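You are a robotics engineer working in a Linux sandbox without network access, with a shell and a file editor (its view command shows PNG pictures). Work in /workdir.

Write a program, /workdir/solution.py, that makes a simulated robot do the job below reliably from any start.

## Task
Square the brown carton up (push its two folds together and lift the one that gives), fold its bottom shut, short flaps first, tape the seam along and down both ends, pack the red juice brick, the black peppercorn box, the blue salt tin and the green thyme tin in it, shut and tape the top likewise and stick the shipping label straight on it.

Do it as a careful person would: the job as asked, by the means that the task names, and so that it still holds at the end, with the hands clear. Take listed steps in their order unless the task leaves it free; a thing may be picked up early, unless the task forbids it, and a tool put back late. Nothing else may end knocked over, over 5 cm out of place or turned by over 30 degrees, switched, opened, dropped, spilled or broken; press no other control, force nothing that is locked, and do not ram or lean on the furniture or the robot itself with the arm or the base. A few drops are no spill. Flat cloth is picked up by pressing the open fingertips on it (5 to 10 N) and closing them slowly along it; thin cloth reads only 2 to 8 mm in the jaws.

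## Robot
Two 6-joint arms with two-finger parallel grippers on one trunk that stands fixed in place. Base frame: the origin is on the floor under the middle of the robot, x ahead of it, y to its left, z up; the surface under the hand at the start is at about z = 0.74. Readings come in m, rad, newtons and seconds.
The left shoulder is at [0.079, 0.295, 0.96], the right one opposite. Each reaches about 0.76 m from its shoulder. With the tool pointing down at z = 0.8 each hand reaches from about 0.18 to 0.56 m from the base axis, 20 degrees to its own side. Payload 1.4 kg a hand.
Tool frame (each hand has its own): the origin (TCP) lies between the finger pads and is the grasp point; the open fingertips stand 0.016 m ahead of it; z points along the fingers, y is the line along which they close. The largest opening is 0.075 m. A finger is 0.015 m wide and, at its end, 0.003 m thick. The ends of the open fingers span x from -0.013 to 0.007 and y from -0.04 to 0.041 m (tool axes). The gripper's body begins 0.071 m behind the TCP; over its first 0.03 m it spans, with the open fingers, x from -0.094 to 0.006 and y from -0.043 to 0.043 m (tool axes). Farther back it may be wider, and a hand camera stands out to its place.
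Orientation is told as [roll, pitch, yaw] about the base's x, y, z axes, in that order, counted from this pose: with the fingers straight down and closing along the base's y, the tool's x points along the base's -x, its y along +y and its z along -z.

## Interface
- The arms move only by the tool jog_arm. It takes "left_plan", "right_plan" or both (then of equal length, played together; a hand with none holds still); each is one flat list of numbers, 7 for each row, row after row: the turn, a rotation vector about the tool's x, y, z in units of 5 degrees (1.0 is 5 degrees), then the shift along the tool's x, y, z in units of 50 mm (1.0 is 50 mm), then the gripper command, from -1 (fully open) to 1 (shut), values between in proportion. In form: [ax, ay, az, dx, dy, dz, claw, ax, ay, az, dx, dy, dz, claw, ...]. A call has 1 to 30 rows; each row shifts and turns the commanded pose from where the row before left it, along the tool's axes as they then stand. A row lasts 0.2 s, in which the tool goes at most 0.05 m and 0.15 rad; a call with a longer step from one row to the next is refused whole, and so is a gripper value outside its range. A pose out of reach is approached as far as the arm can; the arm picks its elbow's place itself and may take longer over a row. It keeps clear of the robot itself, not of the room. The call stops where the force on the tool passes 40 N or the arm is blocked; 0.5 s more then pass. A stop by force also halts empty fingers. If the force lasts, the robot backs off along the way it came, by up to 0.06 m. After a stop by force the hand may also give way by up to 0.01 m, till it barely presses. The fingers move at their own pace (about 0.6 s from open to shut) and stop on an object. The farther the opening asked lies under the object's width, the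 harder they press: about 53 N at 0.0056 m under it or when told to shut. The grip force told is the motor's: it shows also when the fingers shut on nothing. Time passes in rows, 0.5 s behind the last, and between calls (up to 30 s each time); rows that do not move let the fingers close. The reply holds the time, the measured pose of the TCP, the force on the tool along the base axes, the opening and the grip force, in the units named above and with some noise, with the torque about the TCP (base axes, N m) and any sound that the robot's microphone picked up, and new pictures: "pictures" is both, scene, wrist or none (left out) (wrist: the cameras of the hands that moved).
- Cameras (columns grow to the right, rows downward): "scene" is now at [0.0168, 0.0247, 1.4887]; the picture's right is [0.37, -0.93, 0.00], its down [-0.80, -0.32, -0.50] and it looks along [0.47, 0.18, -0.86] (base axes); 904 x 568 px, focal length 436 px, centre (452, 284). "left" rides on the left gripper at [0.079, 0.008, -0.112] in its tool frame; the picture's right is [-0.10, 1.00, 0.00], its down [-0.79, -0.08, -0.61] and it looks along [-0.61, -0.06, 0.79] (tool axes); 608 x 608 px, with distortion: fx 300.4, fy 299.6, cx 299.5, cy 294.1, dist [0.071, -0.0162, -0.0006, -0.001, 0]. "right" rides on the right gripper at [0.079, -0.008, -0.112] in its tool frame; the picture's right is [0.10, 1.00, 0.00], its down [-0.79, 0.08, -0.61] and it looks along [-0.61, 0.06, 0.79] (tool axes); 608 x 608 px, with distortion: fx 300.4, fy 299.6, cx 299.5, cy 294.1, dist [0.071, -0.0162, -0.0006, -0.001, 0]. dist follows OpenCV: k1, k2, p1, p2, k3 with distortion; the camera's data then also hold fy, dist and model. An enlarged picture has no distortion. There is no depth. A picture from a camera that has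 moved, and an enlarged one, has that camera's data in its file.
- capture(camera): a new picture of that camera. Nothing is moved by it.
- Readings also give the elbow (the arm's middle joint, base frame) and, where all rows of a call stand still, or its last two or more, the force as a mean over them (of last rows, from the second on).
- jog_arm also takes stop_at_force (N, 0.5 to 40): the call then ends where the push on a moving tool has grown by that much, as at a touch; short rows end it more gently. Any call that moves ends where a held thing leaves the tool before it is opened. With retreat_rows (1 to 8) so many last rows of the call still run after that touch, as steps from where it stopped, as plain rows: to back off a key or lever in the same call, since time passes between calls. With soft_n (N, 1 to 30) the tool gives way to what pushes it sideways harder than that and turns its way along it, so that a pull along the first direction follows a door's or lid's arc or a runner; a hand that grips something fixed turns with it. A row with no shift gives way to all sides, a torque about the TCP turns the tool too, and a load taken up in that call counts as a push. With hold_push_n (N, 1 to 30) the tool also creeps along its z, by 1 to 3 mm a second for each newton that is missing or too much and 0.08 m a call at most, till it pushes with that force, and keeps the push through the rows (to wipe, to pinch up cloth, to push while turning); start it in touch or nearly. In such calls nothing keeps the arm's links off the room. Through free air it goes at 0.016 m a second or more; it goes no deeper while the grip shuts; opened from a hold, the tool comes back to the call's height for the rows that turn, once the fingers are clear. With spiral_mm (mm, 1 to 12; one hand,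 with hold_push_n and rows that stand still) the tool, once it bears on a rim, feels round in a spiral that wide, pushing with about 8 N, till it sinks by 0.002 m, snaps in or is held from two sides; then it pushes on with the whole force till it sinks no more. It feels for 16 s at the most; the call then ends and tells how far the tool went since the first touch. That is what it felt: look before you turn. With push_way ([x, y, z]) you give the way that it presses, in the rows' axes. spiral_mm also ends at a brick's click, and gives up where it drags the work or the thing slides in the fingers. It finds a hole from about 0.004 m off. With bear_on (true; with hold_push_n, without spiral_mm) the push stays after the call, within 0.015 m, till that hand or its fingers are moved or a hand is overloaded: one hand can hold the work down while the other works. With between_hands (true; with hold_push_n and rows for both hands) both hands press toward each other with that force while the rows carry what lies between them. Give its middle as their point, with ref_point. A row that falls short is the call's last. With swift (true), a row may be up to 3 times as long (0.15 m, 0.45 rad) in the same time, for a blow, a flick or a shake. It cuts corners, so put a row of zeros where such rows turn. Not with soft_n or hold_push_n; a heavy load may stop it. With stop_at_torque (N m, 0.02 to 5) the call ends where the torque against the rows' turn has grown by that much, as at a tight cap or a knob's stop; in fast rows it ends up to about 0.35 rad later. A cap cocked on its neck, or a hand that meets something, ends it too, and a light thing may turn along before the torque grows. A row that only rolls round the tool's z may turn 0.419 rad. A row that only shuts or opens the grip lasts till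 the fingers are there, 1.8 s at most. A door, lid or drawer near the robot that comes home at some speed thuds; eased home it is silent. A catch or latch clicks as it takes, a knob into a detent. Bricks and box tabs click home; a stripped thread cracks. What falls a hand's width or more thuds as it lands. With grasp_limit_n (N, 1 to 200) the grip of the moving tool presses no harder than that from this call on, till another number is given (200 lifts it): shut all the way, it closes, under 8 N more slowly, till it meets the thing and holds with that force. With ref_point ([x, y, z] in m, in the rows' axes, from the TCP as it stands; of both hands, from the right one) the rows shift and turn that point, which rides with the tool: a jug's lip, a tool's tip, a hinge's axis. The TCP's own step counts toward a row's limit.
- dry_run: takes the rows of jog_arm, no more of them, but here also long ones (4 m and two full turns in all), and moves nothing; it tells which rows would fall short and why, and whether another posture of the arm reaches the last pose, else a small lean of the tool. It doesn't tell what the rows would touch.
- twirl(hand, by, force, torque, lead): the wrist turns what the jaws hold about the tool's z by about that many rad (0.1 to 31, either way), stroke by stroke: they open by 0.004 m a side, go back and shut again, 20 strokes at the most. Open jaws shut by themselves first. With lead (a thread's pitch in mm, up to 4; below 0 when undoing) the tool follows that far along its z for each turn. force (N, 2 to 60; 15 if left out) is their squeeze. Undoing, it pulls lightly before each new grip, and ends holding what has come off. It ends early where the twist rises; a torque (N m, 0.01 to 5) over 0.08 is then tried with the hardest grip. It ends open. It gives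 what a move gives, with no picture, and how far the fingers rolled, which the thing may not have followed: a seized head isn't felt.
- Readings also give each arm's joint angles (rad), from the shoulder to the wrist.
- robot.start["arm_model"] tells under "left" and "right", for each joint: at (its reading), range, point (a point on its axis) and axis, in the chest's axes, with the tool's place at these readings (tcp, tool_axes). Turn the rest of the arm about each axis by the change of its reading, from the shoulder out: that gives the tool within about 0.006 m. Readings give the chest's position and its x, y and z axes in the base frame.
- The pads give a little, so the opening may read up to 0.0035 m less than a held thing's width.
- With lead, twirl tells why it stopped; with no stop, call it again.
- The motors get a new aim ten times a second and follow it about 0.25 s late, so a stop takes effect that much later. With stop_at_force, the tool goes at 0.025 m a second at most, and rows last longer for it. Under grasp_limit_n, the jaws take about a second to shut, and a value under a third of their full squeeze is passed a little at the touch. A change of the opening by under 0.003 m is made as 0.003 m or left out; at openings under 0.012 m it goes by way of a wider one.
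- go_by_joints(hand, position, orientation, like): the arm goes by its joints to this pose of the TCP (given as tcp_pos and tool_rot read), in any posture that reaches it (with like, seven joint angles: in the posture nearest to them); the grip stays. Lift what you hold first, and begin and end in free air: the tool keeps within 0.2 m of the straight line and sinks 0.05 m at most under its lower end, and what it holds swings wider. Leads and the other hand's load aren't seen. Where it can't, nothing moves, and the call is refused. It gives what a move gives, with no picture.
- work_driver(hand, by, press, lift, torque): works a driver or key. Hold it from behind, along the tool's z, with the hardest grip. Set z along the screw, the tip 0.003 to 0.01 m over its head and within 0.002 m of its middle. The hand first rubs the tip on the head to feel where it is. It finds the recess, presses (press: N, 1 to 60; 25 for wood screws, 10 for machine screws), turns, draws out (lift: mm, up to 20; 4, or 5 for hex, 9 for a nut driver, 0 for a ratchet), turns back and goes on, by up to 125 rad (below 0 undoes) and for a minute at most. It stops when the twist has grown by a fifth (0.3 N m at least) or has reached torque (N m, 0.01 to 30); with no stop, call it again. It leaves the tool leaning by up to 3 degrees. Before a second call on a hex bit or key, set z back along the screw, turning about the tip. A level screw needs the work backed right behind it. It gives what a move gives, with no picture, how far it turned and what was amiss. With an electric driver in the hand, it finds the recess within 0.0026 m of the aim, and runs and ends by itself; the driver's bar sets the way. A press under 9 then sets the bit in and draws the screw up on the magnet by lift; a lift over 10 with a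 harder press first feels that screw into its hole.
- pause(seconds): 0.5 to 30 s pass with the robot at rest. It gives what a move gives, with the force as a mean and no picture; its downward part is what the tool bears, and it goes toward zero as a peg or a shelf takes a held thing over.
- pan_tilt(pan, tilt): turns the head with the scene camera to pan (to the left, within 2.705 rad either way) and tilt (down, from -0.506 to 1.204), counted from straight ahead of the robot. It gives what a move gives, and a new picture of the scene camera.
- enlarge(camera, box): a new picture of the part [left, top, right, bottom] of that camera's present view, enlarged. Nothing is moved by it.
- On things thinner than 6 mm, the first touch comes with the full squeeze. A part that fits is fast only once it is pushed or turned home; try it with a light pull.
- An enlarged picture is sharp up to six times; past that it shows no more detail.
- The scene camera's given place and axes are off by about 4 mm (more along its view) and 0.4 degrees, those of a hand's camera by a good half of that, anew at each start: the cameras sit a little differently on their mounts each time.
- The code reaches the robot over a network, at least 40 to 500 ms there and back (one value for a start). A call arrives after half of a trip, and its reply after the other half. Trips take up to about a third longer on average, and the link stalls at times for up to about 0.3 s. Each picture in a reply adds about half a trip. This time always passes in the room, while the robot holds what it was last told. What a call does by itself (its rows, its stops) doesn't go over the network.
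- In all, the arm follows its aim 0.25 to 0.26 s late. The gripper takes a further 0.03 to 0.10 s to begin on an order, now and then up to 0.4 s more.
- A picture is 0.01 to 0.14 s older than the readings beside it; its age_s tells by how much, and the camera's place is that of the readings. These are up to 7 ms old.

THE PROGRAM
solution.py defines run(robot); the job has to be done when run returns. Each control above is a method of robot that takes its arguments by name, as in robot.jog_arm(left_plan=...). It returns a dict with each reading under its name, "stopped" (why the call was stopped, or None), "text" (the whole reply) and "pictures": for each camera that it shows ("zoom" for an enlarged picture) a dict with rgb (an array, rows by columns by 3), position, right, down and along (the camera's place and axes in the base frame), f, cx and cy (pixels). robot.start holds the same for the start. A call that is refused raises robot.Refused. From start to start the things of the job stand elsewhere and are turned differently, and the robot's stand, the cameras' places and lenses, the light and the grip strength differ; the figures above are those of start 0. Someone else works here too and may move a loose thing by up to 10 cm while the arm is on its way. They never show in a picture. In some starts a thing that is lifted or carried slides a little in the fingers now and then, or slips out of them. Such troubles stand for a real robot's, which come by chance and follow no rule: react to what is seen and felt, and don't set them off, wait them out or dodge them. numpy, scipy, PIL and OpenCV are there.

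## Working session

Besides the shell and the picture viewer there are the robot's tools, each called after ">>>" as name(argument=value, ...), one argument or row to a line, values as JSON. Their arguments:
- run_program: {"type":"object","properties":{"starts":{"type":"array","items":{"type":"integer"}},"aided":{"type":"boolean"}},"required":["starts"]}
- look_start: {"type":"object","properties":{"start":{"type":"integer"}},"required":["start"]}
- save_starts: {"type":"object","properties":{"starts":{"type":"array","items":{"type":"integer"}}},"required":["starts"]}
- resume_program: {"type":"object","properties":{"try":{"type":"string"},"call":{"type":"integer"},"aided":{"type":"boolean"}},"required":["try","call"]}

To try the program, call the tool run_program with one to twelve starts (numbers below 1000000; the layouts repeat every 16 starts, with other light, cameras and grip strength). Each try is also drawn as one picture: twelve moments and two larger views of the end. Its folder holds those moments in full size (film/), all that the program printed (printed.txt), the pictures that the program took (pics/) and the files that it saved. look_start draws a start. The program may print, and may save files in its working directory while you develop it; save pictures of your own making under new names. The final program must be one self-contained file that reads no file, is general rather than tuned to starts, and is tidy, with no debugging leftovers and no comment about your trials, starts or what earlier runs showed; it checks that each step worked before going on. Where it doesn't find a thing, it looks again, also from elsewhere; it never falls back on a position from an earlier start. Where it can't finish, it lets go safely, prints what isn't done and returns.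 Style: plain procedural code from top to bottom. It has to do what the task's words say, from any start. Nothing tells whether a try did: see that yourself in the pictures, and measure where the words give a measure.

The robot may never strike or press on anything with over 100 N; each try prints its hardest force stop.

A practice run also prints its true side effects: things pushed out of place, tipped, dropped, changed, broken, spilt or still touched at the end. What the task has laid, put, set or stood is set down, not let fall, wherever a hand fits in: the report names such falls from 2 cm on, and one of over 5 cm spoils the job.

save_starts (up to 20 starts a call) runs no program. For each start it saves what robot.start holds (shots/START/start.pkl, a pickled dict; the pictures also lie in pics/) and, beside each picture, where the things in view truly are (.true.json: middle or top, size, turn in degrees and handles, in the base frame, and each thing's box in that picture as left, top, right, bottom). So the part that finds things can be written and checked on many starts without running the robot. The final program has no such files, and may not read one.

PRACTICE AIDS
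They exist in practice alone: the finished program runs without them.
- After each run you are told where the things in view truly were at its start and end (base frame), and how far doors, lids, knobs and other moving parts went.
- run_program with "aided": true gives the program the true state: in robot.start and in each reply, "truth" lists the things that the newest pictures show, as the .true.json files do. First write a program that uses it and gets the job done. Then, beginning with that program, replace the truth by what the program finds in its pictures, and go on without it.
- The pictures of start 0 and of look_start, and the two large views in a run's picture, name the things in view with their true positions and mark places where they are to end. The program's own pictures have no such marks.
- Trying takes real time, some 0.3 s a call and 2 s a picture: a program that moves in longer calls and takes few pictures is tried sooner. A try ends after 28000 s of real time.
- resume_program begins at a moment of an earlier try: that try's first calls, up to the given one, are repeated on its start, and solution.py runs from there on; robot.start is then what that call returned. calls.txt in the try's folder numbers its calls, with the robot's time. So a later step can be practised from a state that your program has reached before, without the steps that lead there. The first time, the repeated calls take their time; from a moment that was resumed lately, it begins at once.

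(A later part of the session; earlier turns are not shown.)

View /workdir/runs/099_start16/fit_749.jpg

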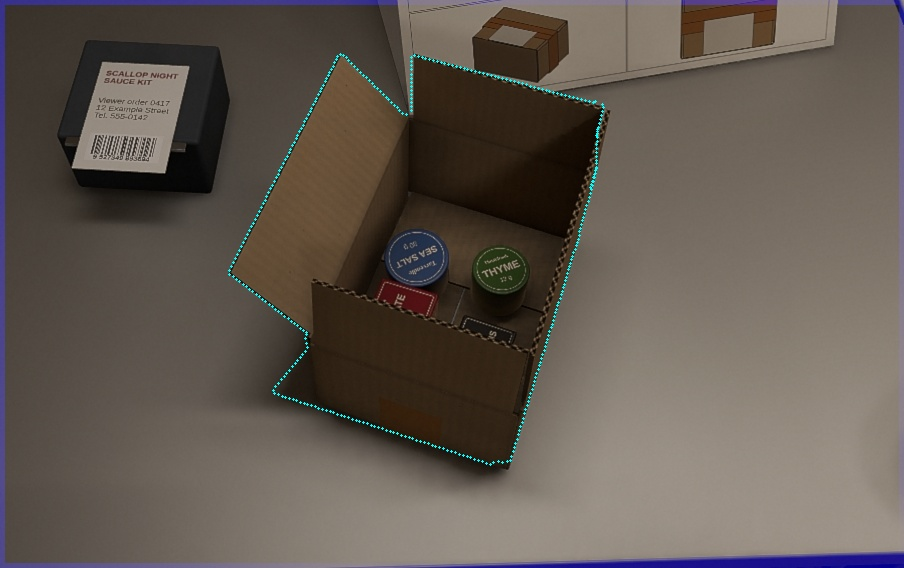

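```bash
cd /workdir; cat o.py; cat t2_.py | head -40; cat src/b_see.py
```

```text
# offline helper: from o import *; load('082_start10','surveyed'); p=pic(file)
import json,glob,time,sys,pickle,re
for f in sorted(glob.glob('src/*.py')): exec(compile(open(f).read(),f,'exec'),globals())
def P(*a): print(*a)
def load(run,name):
    s,t=pickle.loads(pickle.load(open(sorted(glob.glob('runs/'+run+'*'))[0]+'/marks.pkl','rb'))[name]);S.update(s);TR.clear();TR.update(t)
def joints(h): return S['aim'][h]
def pic(f):
    p=json.load(open(f[:-4]+'.json'));p={k:(np.array(v) if isinstance(v,list) else v) for k,v in p.items()};p['rgb']=cv2.imread(f)[:,:,::-1].copy();p=picture(p)
    if 'zoom' in f or 'scene' in f: p['T']=p['T']@nudge(S.get('head',np.zeros(6)))
    return p
from o import *
load('099_start19','locked1'); S['quiet']=True
for n in ITEMS: S['things'].pop(n,None)
fl=S['flaps']
for x,y,t in ((0.435,-0.045,158),(0.45,-0.045,158),(0.435,-0.085,158)):
  K=standing(x,y,t*D,1); left,i=sides(K,(0,2)); print(x,y,t)
  for hand in HANDS:
   for roll in (-50,-60,-70,-80,-90):
    res=[]
    for cam in (90,-90):
        A=[0,15,30,45,58,62]; T=hinge(K,i)@np.array([on_flap(a*D,-a,roll,cam,0.088,0.056,0) for a in A]); mv=stages([(K,S['skew'],turned(fl,1,{i:a*D})) for a in A])
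        res.append(why(hand,T,0.008,width=0.01,touch=['carton'],tips=12,skip=['arm'],carton=mv))
    if x==0.435 and y==-0.045 or hand=='left': print('  ',hand[0],roll,*[re.sub(r"[(){}' ]|\[.*?\]",'',r) for r in res],sep=' | ')
# ---- pictures
CYLINDER = np.array([level(a * D) + z * Z for a in range(0, 360, 20) for z in (-1, 1)])
HUES = {'white': V(0, 0, 0.2), 'bright': V(0.4, 0.4, 0.2), 'grey': V(-0.9, 0, 1.2), 'red': V(0.18, -0.24, 0), 'green': V(-0.16, 0.38, -0.32), 'blue': V(-0.36, 0, 0.28)}
def solids(boxes, form=CORNERS): return [(T, form * half) for T, half in boxes]
def camera_frame(p): return frame(Rotation.from_matrix(np.column_stack([p['right'], p['down'], p['along']])).as_matrix(), p['position'])
def picture(p):
    """A picture freed of distortion, with its camera's frame and matrix."""
    M = np.array([[p['f'], 0, p['cx']], [0, p.get('fy', p['f']), p['cy']], [0, 0, 1]]); rgb = np.asarray(p['rgb'], np.uint8)
    if 'dist' in p: rgb = cv2.undistort(rgb, M, np.array(p['dist'], float))
    return {'rgb': rgb.astype(np.float32), 'T': camera_frame(p), 'M': M, 'hidden': np.zeros(rgb.shape[:2], np.uint8)}
def pixel(pic, P, T=None):
    p = at(inv(pic['T'] if T is None else T), P) @ pic['M'].T
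    return p[..., :2] / np.maximum(p[..., 2:], 1e-3)
def sample(image, uv, border=0):
    uv = np.asarray(np.clip(uv, -1e4, 1e4), np.float32); flat = uv.reshape(len(uv), -1, 2)
    return cv2.remap(image, flat[..., 0], flat[..., 1], cv2.INTER_LINEAR, borderValue=border).reshape(uv.shape[:-1] + image.shape[2:])
def paint(pic, bodies):
    """The mask of what these convex bodies cover."""
    mask = np.zeros(pic['hidden'].shape, np.uint8)
    for T, points in bodies:
        P = at(T, points); P = P[at(inv(pic['T']), P)[:, 2] > 0.01]
        if len(P): cv2.fillConvexPoly(mask, cv2.convexHull(np.clip(pixel(pic, P) * 8, -1e5, 1e5).astype(np.int32)), 1, shift=3)
    return mask
def hide(pic, P, r):
    """Mark what these balls hide."""
    for c, radius in zip(at(inv(pic['T']), P), r):
        if c[2] < 0.3 * norm(c) or norm(c) < 1.05 * radius: continue
        rim = (c + CYLINDER[::2, :2] @ axes(c, Y)[:, :2].T * radius / np.sqrt(1 - radius ** 2 / dot(c, c))) @ pic['M'].T
        if rim[:, 2].min() > 0.002: cv2.fillConvexPoly(pic['hidden'], (rim[:, :2] / rim[:, 2:]).astype(np.int32), 1)
def view(camera, p):
    """A picture with its camera's corrected place, and what the robot itself hides in it."""
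    pic = picture(p); pic['told'] = pic['T']
    if camera == 'scene': pic['T'] = pic['T'] @ nudge(S['head'])
    else:
        pic['q'] = joints(camera); pic['T'] = pose(camera) @ inv(reading(camera)) @ pic['T'] @ nudge(S['fix'][camera][18:])
        pic['hidden'][max(0, int(p['cy'] + 0.42 * p['f'])):] = 1
    for hand in HANDS:
        P, r = balls(hand, joints(hand), opening(hand)); n = 2 * len(FINGER) if hand == camera else None
        hide(pic, P[:n], r[:n] + (0.003 if hand == camera else 0.008))
        if hand != camera: hide(pic, BASE[hand] + np.outer((-0.04, 0.02, 0.08), Z), [0.055] * 3)
    for T, half in S['things']['plate']: pic['hidden'] |= paint(pic, [(T, GRID * (half + 0.004) + z * half * Z) for z in (-1, 1)])
    pic['hidden'][:5] = pic['hidden'][-5:] = pic['hidden'][:, :5] = pic['hidden'][:, -5:] = 1
    return pic
def look(camera): return view(camera, call('capture', camera=camera)['pictures'][camera])
def turn_head(pan, tilt=1.0):
    pic = view('scene', call('pan_tilt', pan=pan, tilt=tilt)['pictures']['scene']); S['eye'] = {k: pic[k] for k in ('T', 'M')}
    return pic
def close_up(point, half):
    """A picture from the head, enlarged to this many metres round the point."""
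    size = V(*S['size']); r = half * S['eye']['M'][0, 0] / norm(point - S['eye']['T'][:3, 3])
    if (np.abs(pixel(S['eye'], point) - size / 2) + r > size / 2).any(): turn_head(heading(point))
    r = size * min(r / size[1], 0.5)
    u = np.clip(pixel(S['eye'], point), r, size - r)
    return view('scene', call('enlarge', camera='scene', box=[int(a) for a in np.r_[u - r, u + r]])['pictures']['zoom'])
def tone(pic, name):
    """How strongly each pixel shows this colour; the print on the items is filled in."""
    if name not in pic:
        c = cv2.GaussianBlur(pic['rgb'], (0, 0), 0.8) + 10; size = int(0.006 * pic['M'][0, 0] / (pic['T'][2, 3] - TABLE)) * 2 + 1
        image = np.float32(-0.2 * np.log(c.max(-1)) if name == 'black' else c @ V(1, 0, -1) / c.sum(-1) if name == 'brown' else np.log(c) @ HUES[name])
        pic[name] = image if name in ('brown', 'white', 'bright', 'grey') else cv2.morphologyEx(image, cv2.MORPH_CLOSE, cv2.getStructuringElement(cv2.MORPH_ELLIPSE, (size, size)))
    return pic[name]
def outline(pic, bodies, step=4):
    """Points on the bodies' common outline: whose they are, where on it, the outward direction in the picture, and their pixels."""
    whose, local, normal, uv = [], [], [], []
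    for k, (T, points) in enumerate(bodies):
        c = pixel(pic, at(T, points)); ring = cv2.convexHull(c.astype(np.float32), returnPoints=False)[:, 0]
        for i, j in zip(ring, np.roll(ring, -1)):
            n = min(int(norm(c[j] - c[i]) / step + 0.5), 150)
            if not n: continue
            p = points[i] + (points[j] - points[i]) * ((np.arange(n) + 0.5) / n)[:, None]
            whose += [k] * n; local.append(p); uv.append(pixel(pic, at(T, p))); normal += [unit((c[j] - c[i])[::-1] * (1, -1))] * n
    if not whose: return np.zeros(0, int), np.zeros((0, 3)), np.zeros((0, 2)), np.zeros((0, 2))
    whose, local, normal, uv = np.array(whose), np.vstack(local), np.array(normal), np.vstack(uv)
    mask = paint(pic, bodies); rim = cv2.findContours(cv2.morphologyEx(mask, cv2.MORPH_CLOSE, np.ones((7, 7))), cv2.RETR_EXTERNAL, cv2.CHAIN_APPROX_SIMPLE)[0]
    mask = cv2.drawContours(mask, rim, -1, 1, cv2.FILLED).astype(np.float32)
    free = (sample(mask, uv + 2 * normal) + sample(mask, uv + 6 * normal) < 0.3) & (sample(mask, uv - 4 * normal) > 0.5)
    return whose[free], local[free], normal[free], uv[free]
def edges(pic, image, uv, normal, reach):
    """Where, along each normal, the image steps down; by how much; and whether that line is in plain view."""
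    w = max(2, reach // 4); t = np.arange(-reach - w, reach + w + 1.0)
    lines = uv[:, None] + t[:, None] * normal[:, None]
    run = np.cumsum(sample(image, lines), 1)
    fall = (2 * run[:, w:-w] - run[:, :-2 * w] - run[:, 2 * w:]) / w
    i = (fall * np.exp(-0.3 * (t[w:-w] / reach) ** 2))[:, 1:-1].argmax(1) + 1; k = np.arange(len(uv))
    a, b, c = fall[k, i - 1], fall[k, i], fall[k, i + 1]
    off = t[w + i] + 0.5 + np.clip(0.5 * (a - c) / np.minimum(a - 2 * b + c, -1e-6), -1, 1)
    return off, b, sample(pic['hidden'].astype(np.float32), lines, 1).max(1) < 0.5
def solve(misfit, x, spread, scale, times=3):
    """Robust least squares with a pull toward zero; spread is each unknown's likely size."""
    for _ in range(times):
        r = misfit(x); J = np.column_stack([misfit(x + 1e-3 * s * e) - r for s, e in zip(spread, np.eye(len(x)))]) / 1e-3
        w = 1 / (1 + (r / scale) ** 2) ** 2 / scale ** 2
        x = x - spread * np.linalg.solve(J.T @ (J * w[:, None]) + np.eye(len(x)), J.T @ (w * r) + x / spread)
    return x
def fit_outline(pics, colour, shape, x, spread, reaches, camera=lambda x, pic: pic['T'], part=0.85):
    """Fit the unknowns x so that the outline of the bodies shape(x) lies on the edges of this colour; gives the share of it that does."""
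    for reach in reaches:
        seen, strength, bodies, count, whole = [], [], shape(x), 0, 0
        for pic in pics:
            moved = dict(pic, T=camera(x, pic)); whose, local, normal, uv = outline(moved, bodies)
            if not len(uv): continue
            off, fall, clear = edges(pic, tone(pic, colour), uv, normal, reach); ok = clear & (fall > 0.03); count += clear.sum(); whole = max(whole, len(uv))
            seen.append((pic, whose[ok], local[ok], normal[ok], dot(uv[ok], normal[ok]) + off[ok])); strength += list(np.minimum(fall[ok] / 0.07, 1))
        if count < 12: return x, 0
        def misfit(x):
            T = np.array([b[0] for b in shape(x)])
            return np.concatenate([dot(pixel(pic, (T[k, :3, :3] @ p[..., None])[..., 0] + T[k, :3, 3], camera(x, pic)), n) - goal for pic, k, p, n, goal in seen])
        x = solve(misfit, x, spread, reach / 2.5)
    return x, dot(np.abs(misfit(x)) < reach / 2, strength) / max(count, part * whole)
def slid(T, x):
    """A frame turned about the upright through its origin by x[2], and shifted by x[0] and x[1]."""
    return frame(rz(x[2]) @ T[:3, :3], T[:3, 3] + V(x[0], x[1], 0))
def scan(pics, colour, plates, spots, turns, margin):
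    """The few frames, at these spots and turns, in which this colour best steps down across the rims of these plates."""
    rim = GRID[np.abs(GRID).max(1) > 0.99]; rim = np.vstack([rim, rim * np.where(np.abs(rim) < 1, 0.6, 1)])
    inner, outer = [np.vstack([at(T, rim * np.maximum(half + m, half / 4)) for T, half in plates]) for m in (-margin, margin)]
    score, seen = np.zeros((2, len(turns), len(spots)))
    for pic in pics:
        image = np.where(pic['hidden'], np.nan, cv2.GaussianBlur(tone(pic, colour), (0, 0), 1.5)).astype(np.float32)
        for k, turn in enumerate(turns):
            a, b = [sample(image, pixel(pic, spots[:, None] + P @ rz(turn).T), np.nan) for P in (inner, outer)]
            score[k] += np.nan_to_num(np.clip(a - b, -0.05, 0.3)).sum(1); seen[k] += np.isfinite(a - b).sum(1)
    best = []; score /= np.sqrt(seen + 1)
    for _ in range(3):
        k, i = np.unravel_index(score.argmax(), score.shape); best.append(frame(rz(turns[k]), spots[i])); score[:, norm(spots - spots[i]) < 5 * margin] = -1
    return best
def refine(pics, colour, bodies, T, slack, part=0.85):
    """The frame near T in which the outline of these bodies fits the pictures, and the share of it that does."""
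    pixels = max(pic['M'][0, 0] / norm(pic['T'][:3, 3] - T[:3, 3]) for pic in pics); size = max(norm(at(B, points)).max() for B, points in bodies)
    x, share = fit_outline(pics, colour, lambda x: [(slid(T, x) @ B, points) for B, points in bodies], np.zeros(3), V(slack, slack, slack / size) * 2, np.geomspace(max(slack * pixels, 6), max(0.004 * pixels, 4), 4).astype(int), part=part)
    return slid(T, x), share
def spread_over(T, half, step):
    """Points that cover this level rectangle."""
    return at(T, np.array(list(itertools.product(np.arange(-half[0], half[0], step), np.arange(-half[1], half[1], step), [0]))))
```

```bash
cd /workdir; awk '/BEGIN taping the top/{f=1} f' runs/099_start27/log.txt | grep -v '^#\|^      ' | cut -c1-200 | awk '/^   T/{t=$0; sub(/^   T +/,"",t); printf " || %s\n", substr(t,1,90); next} {printf "%s%s", (NR>1 && !/roller/ ? "\n":""), $0}' | head -64
```

```text
BEGIN taping the top 757 1236
STEP placed_step 757 1236
  chose right [] 0.012 {}
  chose left [0.07, 0, 20, 180, 180] 0.015 {}
  chose left [-0.04, -0.018, 20, 90, 0] 0.015 {}
  at gun 0.84 [ 0.262 -0.434  0.769] 27 err [1 2 0] 1.2
  chose right [] 0.015 {}
  at gun 0.83 [ 0.262 -0.433  0.769] 26 err [1 3 0] 0.3
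   gun lifted off (array([-4., -2., -1.]), 0, 1) F [-2.3 -0.8  1.2] o 0.0217
  chose right [] 0.012 {}
  chose left [0.07, 0, 20, 180, 180] 0.015 {}
  chose left [-0.04, -0.018, 20, 90, 0] 0.015 {} || 41 ([0.463, 0.053, 0.795], -19.0, 90) btf:44 ftf:43 lbf:90 ltf:86 lw:90 rtf:86
 || 55 ([0.463, 0.053, 0.795], -19.0, 90) btf:56 ftf:56 lbf:90 ltf:88 lw:90 rbf:90 rtf:88
 || 72 ([0.463, 0.053, 0.795], -19.0, 90) btf:75 ftf:74 lbf:90 ltf:89 lw:90 rbf:90 rtf:89
 || 90 ([0.463, 0.053, 0.795], -19.0, 90) btf:90 ftf:90 lbf:90 ltf:90 lw:90 rbf:90 rtf:90
  roller [-0.114  0.002 -0.054] [-0.12   0.    -0.047] 3 [6. 0. 0.] [4.5 1.3 1.1] L [ 0.073 -0.004 -0.001] ['heard: rip'] || ([0.463, 0.053, 0.795], -19.0, 90) btf:90 ftf:90 lbf:90 ltf:90 lw:90 rbf:90 rtf:90 rw:90
  roller [-0.114  0.002 -0.05 ] [-0.114  0.    -0.046] 3 [6. 0. 2.] [5.1 0.8 2.5] L [ 0.073 -0.004 -0.001] [] || ([0.463, 0.053, 0.795], -19.0, 90) btf:90 ftf:90 lbf:90 ltf:90 lw:90 rbf:90 rtf:90 rw:90
  roller [-0.114 -0.001 -0.043] [-0.114  0.    -0.042] 3 [6.  0.1 2.5] [5.2 1.4 2.2] L [ 0.073 -0.004 -0.001] [] || ([0.463, 0.053, 0.795], -19.0, 90) btf:90 ftf:90 lbf:90 ltf:90 lw:90 rbf:90 rtf:90 rw:90
  roller [-0.113 -0.001 -0.039] [-0.114  0.    -0.035] 3 [6.  0.3 2.7] [5.5 2.8 3.2] L [ 0.073 -0.004 -0.001] ['heard: rip'] || ([0.463, 0.053, 0.795], -19.0, 90) btf:90 ftf:90 lbf:90 ltf:90 lw:90 rbf:90 rtf:90 rw:90
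  roller [-0.114 -0.001 -0.032] [-0.113  0.    -0.031] 3 [6.  0.7 3.6] [5.5 2.  3.3] L [ 0.073 -0.004 -0.001] [] || ([0.463, 0.053, 0.795], -19.0, 90) btf:90 ftf:90 lbf:90 ltf:90 lw:90 rbf:90 rtf:90 rw:90
  roller [-0.114  0.    -0.025] [-0.114  0.    -0.024] 3 [6.  0.8 3.7] [5.5 1.7 3.7] L [ 0.073 -0.004 -0.001] [] || ([0.463, 0.053, 0.795], -19.0, 90) btf:90 ftf:90 lbf:90 ltf:90 lw:90 rbf:90 rtf:90 rw:90
  roller [-0.114 -0.    -0.017] [-0.114  0.    -0.017] 3 [6.  0.9 3.9] [5.5 1.8 3.5] L [ 0.073 -0.004 -0.002] ['heard: rip'] || ([0.463, 0.053, 0.795], -19.0, 90) btf:90 ftf:90 lbf:90 ltf:90 lw:90 rbf:90 rtf:90 rw:90
  roller [-0.114 -0.    -0.016] [-0.114  0.    -0.014] 3 [6.  0.9 3.9] [5.6 2.3 3.9] L [ 0.073 -0.004 -0.002] [] || ([0.463, 0.053, 0.795], -19.0, 90) btf:90 ftf:90 lbf:90 ltf:90 lw:90 rbf:90 rtf:90 rw:90
  roller [-0.119 -0.001 -0.015] [-0.114 -0.    -0.016] 3 [0.5 0.  1.5] [0.5 0.7 1.3] L [ 0.075 -0.002 -0.002] [] || ([0.463, 0.053, 0.795], -19.0, 90) btf:90 ftf:90 lbf:90 ltf:90 lw:90 rbf:90 rtf:90 rw:90
  roller [-0.112  0.005  0.004] [-0.114  0.     0.022] 3 [0. 0. 0.] [0.3 2.5 3.1] L [ 0.076 -0.001 -0.002] [] || ([0.463, 0.053, 0.795], -19.0, 90) btf:90 ftf:90 lbf:90 ltf:90 lw:90 rbf:90 rtf:90 rw:90
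  roller [-0.113  0.003  0.016] [-0.114  0.     0.022] 3 [0.3 1.1 2.9] [0.3 1.7 3.7] L [ 0.075 -0.003 -0.002] [] || ([0.463, 0.053, 0.795], -19.0, 90) btf:90 ftf:90 lbf:90 ltf:90 lw:90 rbf:90 rtf:90 rw:90
  roller [-0.112  0.     0.022] [-0.114  0.     0.022] 3 [0.5 1.1 3.7] [0.2 1.4 3.1] L [ 0.075 -0.003 -0.002] [] || ([0.463, 0.053, 0.795], -19.0, 90) btf:90 ftf:90 lbf:90 ltf:90 lw:90 rbf:90 rtf:90 rw:90
  roller [-0.09   0.003  0.01 ] [-0.092  0.     0.02 ] 3 [0. 0. 0.] [-0.3  1.   1.9] L [ 0.076 -0.002 -0.002] [] || ([0.463, 0.053, 0.795], -19.0, 90) btf:90 ftf:90 lbf:90 ltf:90 lw:90 rbf:90 rtf:90 rw:90
  roller [-0.092  0.001  0.016] [-0.092  0.     0.02 ] 3 [0.2 0.6 1.7] [-0.1  1.3  2.1] L [ 0.076 -0.003 -0.002] [] || ([0.463, 0.053, 0.795], -19.0, 90) btf:90 ftf:90 lbf:90 ltf:90 lw:90 rbf:90 rtf:90 rw:90
  roller [-0.085  0.005  0.007] [-0.092  0.     0.011] 3 [ 0.2  0.  -6. ] [-0.2 -0.8 -6. ] L [ 0.076 -0.001 -0.002] ['heard: rip'] || ([0.463, 0.053, 0.795], -19.0, 90) btf:90 ftf:90 lbf:90 ltf:90 lw:90 rbf:90 rtf:90 rw:90
  roller [-0.072  0.001  0.007] [-0.071  0.     0.007] 3 [ 0.7  0.  -6. ] [ 0.6 -0.1 -6. ] L [ 0.076 -0.001 -0.002] [] || ([0.463, 0.053, 0.795], -19.0, 90) btf:90 ftf:90 lbf:90 ltf:90 lw:90 rbf:90 rtf:90 rw:90
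  roller [-0.059 -0.     0.007] [-0.058  0.     0.007] 3 [ 0.7 -0.1 -6. ] [ 0.4 -0.1 -5.8] L [ 0.075 -0.002 -0.002] ['heard: rip'] || ([0.463, 0.053, 0.795], -19.0, 90) btf:90 ftf:90 lbf:90 ltf:90 lw:90 rbf:90 rtf:90 rw:90
  roller [-0.054 -0.     0.007] [-0.054  0.     0.007] 3 [ 0.7 -0.  -6. ] [ 0.5 -0.1 -5.9] L [ 0.075 -0.002 -0.002] [] || ([0.463, 0.053, 0.795], -19.0, 90) btf:90 ftf:90 lbf:90 ltf:90 lw:90 rbf:90 rtf:90 rw:90
  roller [-0.055 -0.     0.006] [-0.054 -0.     0.007] 3 [-0. -0. -8.] [-0.1  0.3 -7.7] L [ 0.075 -0.002 -0.002] [] || ([0.463, 0.053, 0.795], -19.0, 90) btf:90 ftf:90 lbf:90 ltf:90 lw:90 rbf:90 rtf:90 rw:90
  roller [-0.04  -0.002  0.007] [-0.041  0.     0.006] 3 [ 0.7  0.  -6. ] [ 0.3  0.7 -6. ] L [ 0.24  -0.344  0.286] ['heard: rip'] || ([0.463, 0.053, 0.795], -19.0, 90) btf:90 ftf:90 lbf:90 ltf:90 lw:90 rbf:90 rtf:90 rw:90
  roller [-0.017  0.001  0.007] [-0.026  0.     0.007] 8 [ 0.7  0.3 -6. ] [-0.1 -0.2 -6.8] L [ 0.24  -0.344  0.286] ['heard: rip'] || ([0.463, 0.053, 0.795], -19.0, 90) btf:90 ftf:90 lbf:90 ltf:90 lw:90 rbf:90 rtf:90 rw:90
  roller [-0.002  0.     0.006] [-0.003  0.     0.007] 17 [ 0.3  0.1 -6. ] [-0.1 -0.2 -6.4] L [ 0.24  -0.344  0.286] ['heard: rip'] || ([0.463, 0.053, 0.795], -19.0, 90) btf:90 ftf:90 lbf:90 ltf:90 lw:90 rbf:90 rtf:90 rw:90
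  roller [ 0.008 -0.     0.006] [0.012 0.    0.006] 23 [ 0.2  0.  -6. ] [ 0.4  0.8 -5.3] L [ 0.24  -0.344  0.286] ['heard: rip'] || ([0.463, 0.053, 0.795], -19.0, 90) btf:90 ftf:90 lbf:90 ltf:90 lw:90 rbf:90 rtf:90 rw:90
  roller [0.022 0.001 0.006] [0.022 0.    0.006] 27 [ 0.6  0.3 -6. ] [ 0.2  0.1 -5.8] L [ 0.24  -0.344  0.286] ['heard: rip'] || ([0.463, 0.053, 0.795], -19.0, 90) btf:90 ftf:90 lbf:90 ltf:90 lw:90 rbf:90 rtf:90 rw:90
  roller [ 0.033 -0.002  0.006] [0.036 0.    0.006] 32 [ 0.6  0.2 -6. ] [ 1.2  1.4 -4.3] L [ 0.24  -0.344  0.286] [] || ([0.463, 0.053, 0.795], -19.0, 90) btf:90 ftf:90 lbf:90 ltf:90 lw:90 rbf:90 rtf:90 rw:90
  roller [ 0.047 -0.001  0.006] [0.047 0.    0.006] 36 [ 1.3  0.9 -6. ] [ 0.9  0.8 -5. ] L [ 0.24  -0.344  0.286] ['heard: rip'] || ([0.463, 0.053, 0.795], -19.0, 90) btf:90 ftf:90 lbf:90 ltf:90 lw:90 rbf:90 rtf:90 rw:90
  roller [ 0.06  -0.     0.006] [0.061 0.    0.006] 41 [ 1.6  1.2 -6. ] [ 1.2  0.7 -5.1] L [ 0.24  -0.344  0.286] ['heard: rip'] || ([0.463, 0.053, 0.795], -19.0, 90) btf:90 ftf:90 lbf:90 ltf:90 lw:90 rbf:90 rtf:90 rw:90
  roller [0.074 0.001 0.006] [0.074 0.    0.006] 46 [ 1.9  1.4 -6. ] [ 0.4 -0.2 -6.8] L [ 0.24  -0.344  0.286] ['heard: rip'] || ([0.463, 0.053, 0.795], -19.0, 90) btf:90 ftf:90 lbf:90 ltf:90 lw:90 rbf:90 rtf:90 rw:90
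  roller [0.087 0.002 0.007] [0.088 0.    0.006] 52 [ 1.2  0.9 -6. ] [-0.3 -0.8 -7.2] L [ 0.24  -0.344  0.286] [] || ([0.463, 0.053, 0.795], -19.0, 90) btf:90 ftf:90 lbf:90 ltf:90 lw:90 rbf:90 rtf:90 rw:90
  roller [0.093 0.002 0.006] [0.097 0.    0.007] 52 [ 1.   0.6 -6. ] [ 2.3  1.7 -4.9] L [ 0.24  -0.344  0.286] ['heard: rip'] || ([0.463, 0.053, 0.795], -19.0, 90) btf:90 ftf:90 lbf:90 ltf:90 lw:90 rbf:90 rtf:90 rw:90
  roller [0.096 0.002 0.006] [0.097 0.    0.006] 52 [ 2.1  1.2 -6. ] [ 2.3  1.2 -5.7] L [ 0.24  -0.344  0.286] [] || ([0.463, 0.053, 0.795], -19.0, 90) btf:90 ftf:90 lbf:90 ltf:90 lw:90 rbf:90 rtf:90 rw:90
  roller [ 0.125  0.007 -0.006] [0.125 0.    0.006] 52 [0. 0. 0.] [1.9 2.  3. ] L [-0.038 -0.022 -0.004] [] || ([0.463, 0.053, 0.795], -19.0, 90) btf:90 ftf:90 lbf:90 ltf:90 lw:90 rbf:90 rtf:90 rw:90
  roller [0.125 0.002 0.003] [0.125 0.    0.006] 52 [1.8 1.7 2.5] [2.  2.  2.6] L [-0.04  -0.025 -0.004] [] || ([0.463, 0.053, 0.795], -19.0, 90) btf:90 ftf:90 lbf:90 ltf:90 lw:90 rbf:90 rtf:90 rw:90
  roller [ 0.126 -0.001 -0.02 ] [ 0.125  0.    -0.02 ] 52 [0. 0. 0.] [0.3 0.1 0.6] L [-0.039 -0.022 -0.004] [] || ([0.463, 0.053, 0.795], -19.0, 90) btf:90 ftf:90 lbf:90 ltf:90 lw:90 rbf:90 rtf:90 rw:90
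  roller [ 0.112  0.01  -0.018] [ 0.121  0.    -0.02 ] 52 [-6. -0. -0.] [-6.5 -2.  -1.1] L [-0.036 -0.021 -0.004] ['heard: rip'] || ([0.463, 0.053, 0.795], -19.0, 90) btf:90 ftf:90 lbf:90 ltf:90 lw:90 rbf:90 rtf:90 rw:90
  roller [ 0.111  0.011 -0.035] [ 0.112  0.    -0.027] 52 [-6. -0. -2.] [-7.  -1.9 -1.9] L [-0.036 -0.021 -0.004] [] || ([0.463, 0.053, 0.795], -19.0, 90) btf:90 ftf:90 lbf:90 ltf:90 lw:90 rbf:90 rtf:90 rw:90
  roller [ 0.111  0.012 -0.056] [ 0.111  0.    -0.044] 52 [-6.  -1.2 -2.8] [-6.2 -2.3 -1.4] L [-0.036 -0.021 -0.004] ['heard: rip, snap, rip'] || ([0.463, 0.053, 0.795], -19.0, 90) btf:90 ftf:90 lbf:90 ltf:90 lw:90 rbf:90 rtf:90 rw:90

 rip rip rip rip rip rip rip rip rip rip rip rip rip rip rip rip, snap, rip  roller [ 0.111  0.012 -0.057] [ 0.111  0.012 -0.056] 44 [-4. -0. -0.] [-4.  -0.6 -0.2] L [-0.037 -0.022 -0.004] [] || ([0.463, 0.053, 0.795], -19.0, 90) btf:90 ftf:90 lbf:90 ltf:90 lw:90 rbf:90 rtf:90 rw:90
  roller [ 0.114  0.01  -0.058] [ 0.111  0.012 -0.056] 36 [-4. -0. -0.] [-3.9  0.2 -0.5] L [-0.037 -0.022 -0.005] ['heard: snap'] || ([0.463, 0.053, 0.795], -19.0, 90) btf:90 ftf:90 lbf:90 ltf:90 lw:90 rbf:90 rtf:90 rw:90
  roller [ 0.14   0.017 -0.063] [ 0.141  0.012 -0.056] 36 [0. 0. 0.] [2.1 3.1 3.9] L [-0.039 -0.022 -0.004] [] || ([0.463, 0.053, 0.795], -19.0, 90) btf:90 ftf:90 lbf:90 ltf:90 lw:90 rbf:90 rtf:90 rw:90

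TROUBLE the tape has not run from end to end
  chose left [1, 0] -1.0159 {'reach': ((-0.16), 1, [-0.4, 1.1, 0.2, 1.7, -0.3, -1.7])}
UNREACHABLE left [-0.4176  1.1393  0.2397  1.6944 -0.3273 -1.6763] -0.15942599358100584
  shares [0.75 0.65]
  == measured 0.75 front wall err [-1. -1. -0.] K [ 0.437 -0.02   0.795] long axis 161.3 skew 90.0 [[90, 90, 90, 90], [89, 90, 90, 90]] || ([0.463, 0.053, 0.795], -19.0, 90) 

STEP placed_step 840 1364
```

```bash
cd /workdir; cat src/i_label.py; ls runs/099_start21/ | head -30; tail -5 runs/099_start21/printed.txt
```

```text
# ---- the label
def label_grip(lean, camera, x=0.0, z=0.0):
    """A pose in the label's frame with the jaws on its near end."""
    return tool(lean, 0, camera, 0.016 - LABEL[0] / 2 + x, 0, z)
def label_spot():
    """The frame that the label is to have on the left half of the top."""
    return seam(S['K']) @ frame(rz(np.pi), -0.032 * Y)
def label_ways(camera):
    """The left hand's ways to peel the label off and to lay it down, far end first."""
    free = LABEL[0] - 0.016; peel = (-0.045, 0), (0, 0), (-0.005, 0.03), (-0.03, 0.09)
    lay = [(free - np.sqrt(free ** 2 - min(z, 0.05) ** 2), z) for z in (0.075, 0.05, 0.035, 0.02, 0.006)] + [(-0.04, 0.015)]
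    yield pick('left', S['at']['label'], ways(lambda lean: [label_grip(lean, camera, *p) for p in peel], (70, 65, 60, 52)), 0.01, width=0.03, touch=['label'])
    yield pick('left', label_spot(), ways(lambda lean: [label_grip(lean, camera, *p) for p in lay], (62, 56, 50)), 0.006, width=0, touch=['carton'])
def dabs(*places):
    """The right hand's poses over and on these places of the label."""
    options = ways(lambda lean, toward, camera: [tool(lean, toward, camera, x, y, z) for x, y in places for z in (0.025, 0)], (12, 5), (90, 45, 0, 135), range(0, 360, 45))
    return best(pick('right', label_spot(), options, 0.015, width=0.03, touch=['carton']))[0][0].reshape(-1, 2, 4, 4)
def lay_label():
    """Peel the label off its feeder, lay it on the carton, and hold it there while the fingers let go."""
    locate('label'); S['things']['label'].pop()
    ((near, grip, *lift), _), ((above, *lay, off), _) = best(*label_ways(search(lambda camera: (r for _, r in label_ways(camera)), (90, -90), (0, 0.01))[0]))
    travel('left', near, 0.03); servo('left', near); was = S['at']['label']
    if not check('label', [close_up(was[:3, 3], 0.1)], 0.012, 0.5) or norm((S['at']['label'] - was)[:3, 3]) > 0.006: raise Failed('the label is not where it was')
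    S['things']['label'].pop(); go('left', grip, speed=0.05); servo('left', grip, limit=5); jaws('left', 0); go('left', *lift, speed=0.06)
    lab('lifted')  # dev
    carry('left', np.eye(4), np.array([(x, 0, z, 0.03) for x in (-0.015, 0.015) for z in (0.04, 0.07)])); travel('left', above, speed=0.15); carry('left', None, None); servo('left', above)
    lab('above')  # dev
    if check('label', [close_up(was[:3, 3], 0.1)]): raise Failed('the label has stayed on its feeder')
    R = axes(above[:3, 2], label_spot()[:3, 1])[:, [2, 0, 1]] @ ry(5 * D); held = frame(R, tip('left')) @ offset(LABEL[0] / 2 - 0.016, 0, 0)
    T, share = refine([close_up(held[:3, 3], 0.12)], 'white', KINDS['label'][3], held, 0.02, 0.5)
    P('  label held', round(share, 2), np.round(at(inv(held), T[:3, 3]), 3), round(heading((inv(held) @ T)[:3, 0]) / D, 1))  # dev
    if share > 0.6: *lay, off = held @ inv(T) @ np.array([*lay, off])
    go('left', *lay, speed=0.04); servo('left', lay[-1], limit=5); (over, hold), = dabs((0.035, 0))
    lab('laid')  # dev
    travel('right', over, 0.03); servo('right', shifted(hold, 0.012 * Z)); push('right', hold, -6 * Z)
    play({'left': bear('left', shifted(lay[-1], 0.004 * Z))}, widths={'left': 0.014}); go('left', off, speed=0.04); park('left'); lift_off('right', hold, 0.03 * Z)
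    lab('free')  # dev
def label_lies():
    """Look whether the label lies straight on the top."""
    measure(); goal = label_spot(); T, share = refine([close_up(goal[:3, 3], 0.14)], 'white', KINDS['label'][3], goal, 0.02)
    P('  label lies', round(share, 2), np.round(at(inv(goal), T[:3, 3]), 3), round(heading((inv(goal) @ T)[:3, 0]) / D, 1))  # dev
    return share > 0.5 and norm((T - goal)[:3, 0]) < 10 * D
def stick_label():
    persist(lay_label, label_lies); spots = dabs(*[(x, y) for x in (0.035, 0, -0.035) for y in (0.015, -0.015)]); travel('right', spots[0][0], 0.03)
    for over, on in spots: go('right', over); push('right', on, -5 * Z); push('right', over, 0 * Z)
    lab('dabbed')  # dev
    if not label_lies(): raise Failed('the label does not lie straight')
def lab(tag):  # dev
    T = label_spot(); t = truth().get('shipping label')
    P('   label', tag, t and (np.round(at(inv(T), t['centre']), 3), round(t['yaw'] + 90 - heading(T[:3, 0]) / D), t['tilt'], t['foot_top_z']), 'tip', np.round(at(inv(T), tip('left')), 3), np.round(felt('left'), 1), opening('left'))
calls.txt
film
film.png
fit_018_carton.jpg
fit_048_carton.jpg
fit_049_carton.jpg
fit_080_carton.jpg
fit_091_red.jpg
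fit_093_red.jpg
fit_109_red.jpg
fit_110_blue.jpg
fit_112_blue.jpg
fit_128_blue.jpg
fit_130_gun.jpg
fit_146_gun.jpg
fit_149_gun.jpg
fit_150.jpg
fit_163.jpg
fit_244.jpg
fit_258.jpg
fit_275.jpg
fit_292.jpg
fit_331.jpg
fit_354.jpg
fit_368.jpg
fit_370_gun.jpg
fit_373_gun.jpg
fit_375_gun.jpg
fit_443.jpg
fit_449.jpg
Stopped, as the check after it failed. Not done: folding the top, taping the top, sticking the label on, putting the gun back.
```

```bash
cd /workdir; grep -n 'gun\|TROUBLE\|BEGIN\|!!' runs/099_start21/log.txt | grep -v 'roller' | cut -c1-170 | head -60
```

```text
1:BEGIN finding the things 0 0
50:  hunt gun 0.95
51:  at gun  [ 0.405 -0.378  0.769] 11 err [1 3 0] 0.9
61:BEGIN making room 90 127
140:  gun spot [ 0.201 -0.477] 23 0.64 ready 1.0
141:STEP carry_gun 128 194
144:  at gun 0.81 [ 0.402 -0.381  0.769] 10 err [-2  0  0] 0.5
152:   gun lifted off (array([ 1.,  1., -0.]), 0, 1) F [-2.5 -0.2  2.8] o 0.0217
161:  at gun 0.50 [ 0.203 -0.476  0.769] 25 err [1 2 0] 2.0
164:  at gun 0.85 [ 0.2   -0.477  0.769] 25 err [-2  1  0] 1.7
166:BEGIN squaring the carton up 149 235
198:  chose right [1, 12, 90, 48] 0.0092 {'reach': ((0.09), 11, [0.6, 0.6, 1.4, 1.2, -0.0, 2.0]), 'gun': ((0.011), 1)}
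202:  chose right [1, 12, 90, 48] 0.0092 {'reach': ((0.09), 11, [0.6, 0.6, 1.4, 1.2, -0.0, 2.0]), 'gun': ((0.011), 1)}
345:BEGIN standing it bottom up 245 410
376:BEGIN folding the bottom 259 464
570:BEGIN taping the bottom 355 627
602:  at gun 0.51 [ 0.203 -0.476  0.769] 25 err [1 2 0] 2.0
605:  at gun 0.77 [ 0.201 -0.477  0.769] 25 err [-1  1  0] 2.1
608:  at gun 0.90 [ 0.201 -0.475  0.769] 24 err [-1  3  0] 0.8
616:   gun lifted off (array([-1., -1.,  1.]), 0, 0) F [-0.3 -0.   0.1] o 0.0217
748:!! None
751:!! None
753:TROUBLE out of reach
763:!! stopped in row 30 (right hand): the held thing left the tool; the commanded pose is now the measured one (array([ 1.44, -0.17,  2.15, -0.14, -0.45, -0.56]), array(
765:TROUBLE stopped in row 30 (right hand): the held thing left the tool; the commanded pose is now the measured one
782:BEGIN turning the carton over 444 770
788:TROUBLE the hands cannot reach that
881:BEGIN packing 487 857
1107:TROUBLE the green thyme tin is not in the hand
1215:BEGIN folding the top 670 1161
1612:TROUBLE the check after it failed
```

```bash
cd /workdir; sed -n 744,792p runs/099_start21/log.txt | cut -c1-330
```

```text
#432 t=749.1 r p=[0.2047 0.1175 1.039 ] F=[1.6 1.5 0.1] o=0.0217 | l p=[0.4555 0.0329 0.9238] F=[  0.1  -0.4 -16. ] o=0.0493
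  roller [ 0.143  0.01  -0.057] [ 0.144  0.007 -0.055] 36 [0. 0. 0.] [-0.3 -0.7  0.1] L [-0.037 -0.038 -0.001] []
   T  ([0.374, -0.057, 0.869], -25.0, 90) bbf:90 fbf:90 lbf:90 lw:90 rbf:90
#433 t=750.4 r p=[0.2044 0.1214 1.08  ] F=[-14.9 -19.9   2.6] o=0.0217 right hand out of reach, approached as far as the arm can: row 3 (row 3: the arm would meet the other arm; short by 0.003 m and 0.0 rad)
!! None
   ft [-3.6, 1.9, 13.3] [1.9, -0.1, -9.4]
#434 t=751.4 r p=[0.2045 0.1215 1.08  ] F=[-14.7 -20.4   6.1] o=0.0217 right hand out of reach, approached as far as the arm can: row 1 (row 1: the arm would meet the other arm; short by 0.017 m and 0.035 rad)
!! None
   ft [-3.5, 1.5, 13.3] [1.4, 0.2, -6.5]
TROUBLE out of reach
sync right [ 1.1  1.9 -1.6] 752.3 t: 752.3
left_tcp_pos: [0.4588, 0.0376, 0.9379]
left_tool_rot: [0.01, -0.286, -0.972]
left_ft_force: [-3.7, 2.2, 13.3]
left_moment: [-0.17, -0.07, 0.0
#436 t=753.8 l p=[0.4566 0.0326 0.9267] F=[-0.2 -0.  -0.7] o=0.0616
  chose left [1, 0] 0.005 {}
#437 t=755.3 l p=[0.4414 0.0472 0.9736] F=[-0.3  0.4  2.8] o=0.0616
#438 t=763.4 r p=[ 0.469  -0.3781  1.1043] F=[ 3.  -0.7 -4.9] o=0.0000 heard: thud stopped in row 30 (right hand): the held thing left the tool; the commanded pose is now the measured one
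!! stopped in row 30 (right hand): the held thing left the tool; the commanded pose is now the measured one (array([ 1.44, -0.17,  2.15, -0.14, -0.45, -0.56]), array([-0.06, -0.14,  1.79,  0.48, -0.36,  0.25]), array([-0.05, -0.15,  1.78,  0.49, -0.37,  0.23]), [-0.056, -0.15, 0.0, 1.784, 0.485, 1.934, 0.232])
   ft [0.5, -0.2, 0.7] [-0.4, -0.2, -0.8]
TROUBLE stopped in row 30 (right hand): the held thing left the tool; the commanded pose is now the measured one
#439 t=766.3 l p=[0.2255 0.3325 1.2379] F=[ 0.7 -1.7 -0.3] o=0.0616
sync left [ 0.6 -0.7 -0.4] 767.3 t: 767.3
left_tcp_pos: [0.2203, 0.3256, 1.2342]
left_tool_rot: [-0.005, -1.147, 0.168]
left_ft_force: [0.5, -1.5, 1.5]
left_moment: [-0.04, 0.01, 0.14
#441 t=769.0 r p=[ 0.3199 -0.3832  1.1566] F=[-1.2  0.5 -1.5] o=0.0000
sync right [-0.3  0.3 -2.4] 769.9 t: 769.9
left_tcp_pos: [0.2204, 0.3252, 1.2341]
left_tool_rot: [-0.007, -1.147, 0.167]
left_ft_force: [-0.7, -1.8, 0.5]
left_moment: [-0.02, 0.02, 0.0
  shares [0.77 0.71]
  == measured 0.77 front wall err [-2.  1. -0.] K [0.403 0.011 0.869] long axis 155.6 skew 89.5 [[90, 90, 85, 90], [2, -10, 0, 1]]
   T  ([0.373, -0.059, 0.869], -25.0, 90) fbf:90
MARK s6 444
BEGIN turning the carton over 444 770
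STEP tip_over 444 770
  search -1.67 price 0.07
  search -1.67 price 0.07
  chose left [120] 0.0023 {'reach': ((0.02), 11, [-0.0, 1.0, 1.3, 1.5, -1.4, 1.2]), 'label': ((0.004), 1)}
  chose right [150] -0.0201 {'reach': ((0.01), 11, [0.1, 1.0, 1.2, 1.5, 1.3, -1.6]), 'table': ((-0.02), 10)}
TROUBLE the hands cannot reach that
#445 t=775.4 l p=[0.2254 0.3322 1.2378] F=[ 0.1 -0.4  0.1] o=0.0735
  chose left [0.3, 1] 0.0023 {'reach': ((0.02), 1, [0.1, -0.5, 1.0, 1.5, 0.0, -0.0])}
#446 t=776.9 l p=[0.2113 0.3302 1.2961] F=[-0.5  0.6 -0.4] o=0.0735
#447 t=777.8 r p=[ 0.3135 -0.3804  1.1524] F=[ 0.6 -0.1 -1.3] o=0.0241
```

```bash
cd /workdir; sed -n 1094,1122p runs/099_start21/log.txt | cut -c1-200; grep -B12 -A12 'tin is not in the hand' runs/099_start30/log.txt | cut -c1-200; grep -l 'left the tool' runs/*/log.txt | tr '\n' ' '
```

```text
  chose left [80] 0.008 {}
  chose left [np.float64(-17.0), 12, 0, 0] 0.0045 {'carton': ((0.008), 4), 'packed': ((0.004), 4)}
  chose left [80] 0.008 {}
  chose left [np.float64(-17.0), 12, 0, 0] 0.0045 {'carton': ((0.008), 4), 'packed': ((0.004), 4)}
  chose left [80] 0.008 {}
#604 t=1052.3 l p=[0.256  0.3627 0.841 ] F=[ 0.5  0.9 -1.5] o=0.0679
  at green 0.78 [0.258 0.371 0.759] 77 err [0 5 0] 0
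#606 t=1054.2 l p=[0.2599 0.3712 0.8036] F=[ 0.8  2.  -4.5] o=0.0679
#607 t=1055.2 l p=[0.2572 0.371  0.7999] F=[ 0.4  1.5 -2.6] o=0.0679
#608 t=1056.7 l p=[0.2588 0.3696 0.7632] F=[ 0.9  1.8 -4.9] o=0.0679
#609 t=1057.6 l p=[0.2579 0.37   0.7603] F=[ 0.7  1.6 -4. ] o=0.0679
#610 t=1058.5 l p=[0.2575 0.3708 0.7602] F=[ 0.6  1.2 -2.9] o=0.0679
#611 t=1063.4 l p=[0.2565 0.3718 0.7598] F=[ 0.3  0.7 -1.6] o=0.0000
TROUBLE the green thyme tin is not in the hand
#612 t=1064.8 l p=[0.2565 0.3713 0.7595] F=[-0.1 -0.   0.3] o=0.0119
#613 t=1065.7 r p=[ 0.3132 -0.3788  1.1478] F=[-0.1 -0.1  0.2] o=0.0416
  chose left [1, 0] 0.005 {}
#614 t=1067.2 l p=[0.2474 0.3382 0.8065] F=[-0.1 -0.6  3.7] o=0.0119
#615 t=1070.1 l p=[0.28   0.3389 1.197 ] F=[-1.3 -1.2  0.7] o=0.0119
  shares [0.72 0.72]
  == measured 0.74 front wall err [-1.  2. -0.] K [ 0.437 -0.04   0.795] long axis -20.0 skew 90.0 [[90, 90, 90, 90], [7, 0, -49, -48]]
   T  ([0.412, -0.114, 0.795], 160.0, 90) 
  watch green thyme tin 0.0 [0. 0. 0.]
  at green 0.00 [0.258 0.371 0.759] 0 err [ 5 66  0] 0
#619 t=1079.9 l p=[0.3075 0.3075 0.8858] F=[-0.4  1.6 -3.1] o=0.0749
#621 t=1084.2 l p=[0.3251 0.3024 1.1478] F=[-1.4 -0.5  1.6] o=0.0749
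  at green 0.00 [0.258 0.371 0.759] 0 err [ 5 66  0] 0
  hunt green thyme tin 0.79
  at green  [0.252 0.305 0.759] -24 err [-1  0  0] 0
  search 0.7 price 0.04
  chose left [0] 0.008 {}
  chose left [np.float64(12.0), -6, 0, 0] 0.007 {'carton': ((0.007), 4), 'packed': ((0.007), 4)}
  chose left [0] 0.008 {}
#692 t=1296.4 l p=[0.4616 0.2039 0.8503] F=[ 0.9 -0.  -3.1] o=0.0742
  at blue 0.72 [0.459 0.205 0.76 ] 6 err [0 1 0] 0
#694 t=1298.9 l p=[0.4578 0.2057 0.8003] F=[ 0.5  0.2 -1.9] o=0.0742
#695 t=1300.0 l p=[0.4578 0.2053 0.8   ] F=[ 0.2  0.3 -0.6] o=0.0742
#696 t=1301.6 l p=[0.464  0.2029 0.7678] F=[ 0.7 -0.  -2.2] o=0.0742
#697 t=1302.7 l p=[0.4569 0.2053 0.7616] F=[ 0.5  0.1 -1.6] o=0.0742
#698 t=1303.8 l p=[0.4568 0.2054 0.7614] F=[ 0.4  0.2 -0.9] o=0.0742
#699 t=1309.3 l p=[0.4577 0.2059 0.7613] F=[ 0.1  0.1 -0.7] o=0.0000
TROUBLE the blue salt tin is not in the hand
#700 t=1310.9 l p=[0.4581 0.2059 0.7614] F=[ 0.  -0.  -0.1] o=0.0120
#701 t=1311.9 r p=[ 0.3131 -0.3708  1.1262] F=[-0.4  0.1  0.8] o=0.0416
  chose left [1, 0] 0.005 {}
#702 t=1313.6 l p=[0.4435 0.2085 0.8118] F=[-0.8  0.   3.6] o=0.0120
#703 t=1316.9 l p=[0.2279 0.3552 1.2233] F=[-2.3 -4.3  1.4] o=0.0120
  shares [0.86 0.86]
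  == measured 0.86 front wall err [-0.  2. -0.] K [ 0.42  -0.039  0.795] long axis 163.3 skew 90.0 [[90, 90, 90, 90], [-48, -48, 12, 2]]
   T  ([0.442, 0.033, 0.795], -17.0, 90) 
  watch blue salt tin 0.0 [0. 0. 0.]
  at blue 0.00 [0.459 0.205 0.76 ] 0 err [-63  67   0] 0
#707 t=1324.0 l p=[0.3876 0.2501 1.0385] F=[-0.2  0.3 -0.1] o=0.0749
#709 t=1328.3 l p=[0.3262 0.3008 1.1434] F=[-0.9  0.   1.4] o=0.0749
runs/026_start6/log.txt runs/035_start6/log.txt runs/036_start6/log.txt runs/039_start6/log.txt runs/053_start6/log.txt runs/065_start6/log.txt runs/086_start17/log.txt runs/086_start22/log.txt runs/086_start23/log.txt runs/086_start31/log.txt runs/087_start17/log.txt runs/087_start19/log.txt runs/087_start23/log.txt runs/088_start16/log.txt runs/088_start22/log.txt runs/091_start21/log.txt runs/091_start22/log.txt runs/092_start17/log.txt runs/092_start20/log.txt runs/092_start30/log.txt runs/094_start17/log.txt runs/094_start21/log.txt runs/096_start30/log.txt runs/097_start17/log.txt runs/097_start30/log.txt runs/099_start21/log.txt runs/099_start27/log.txt 
```

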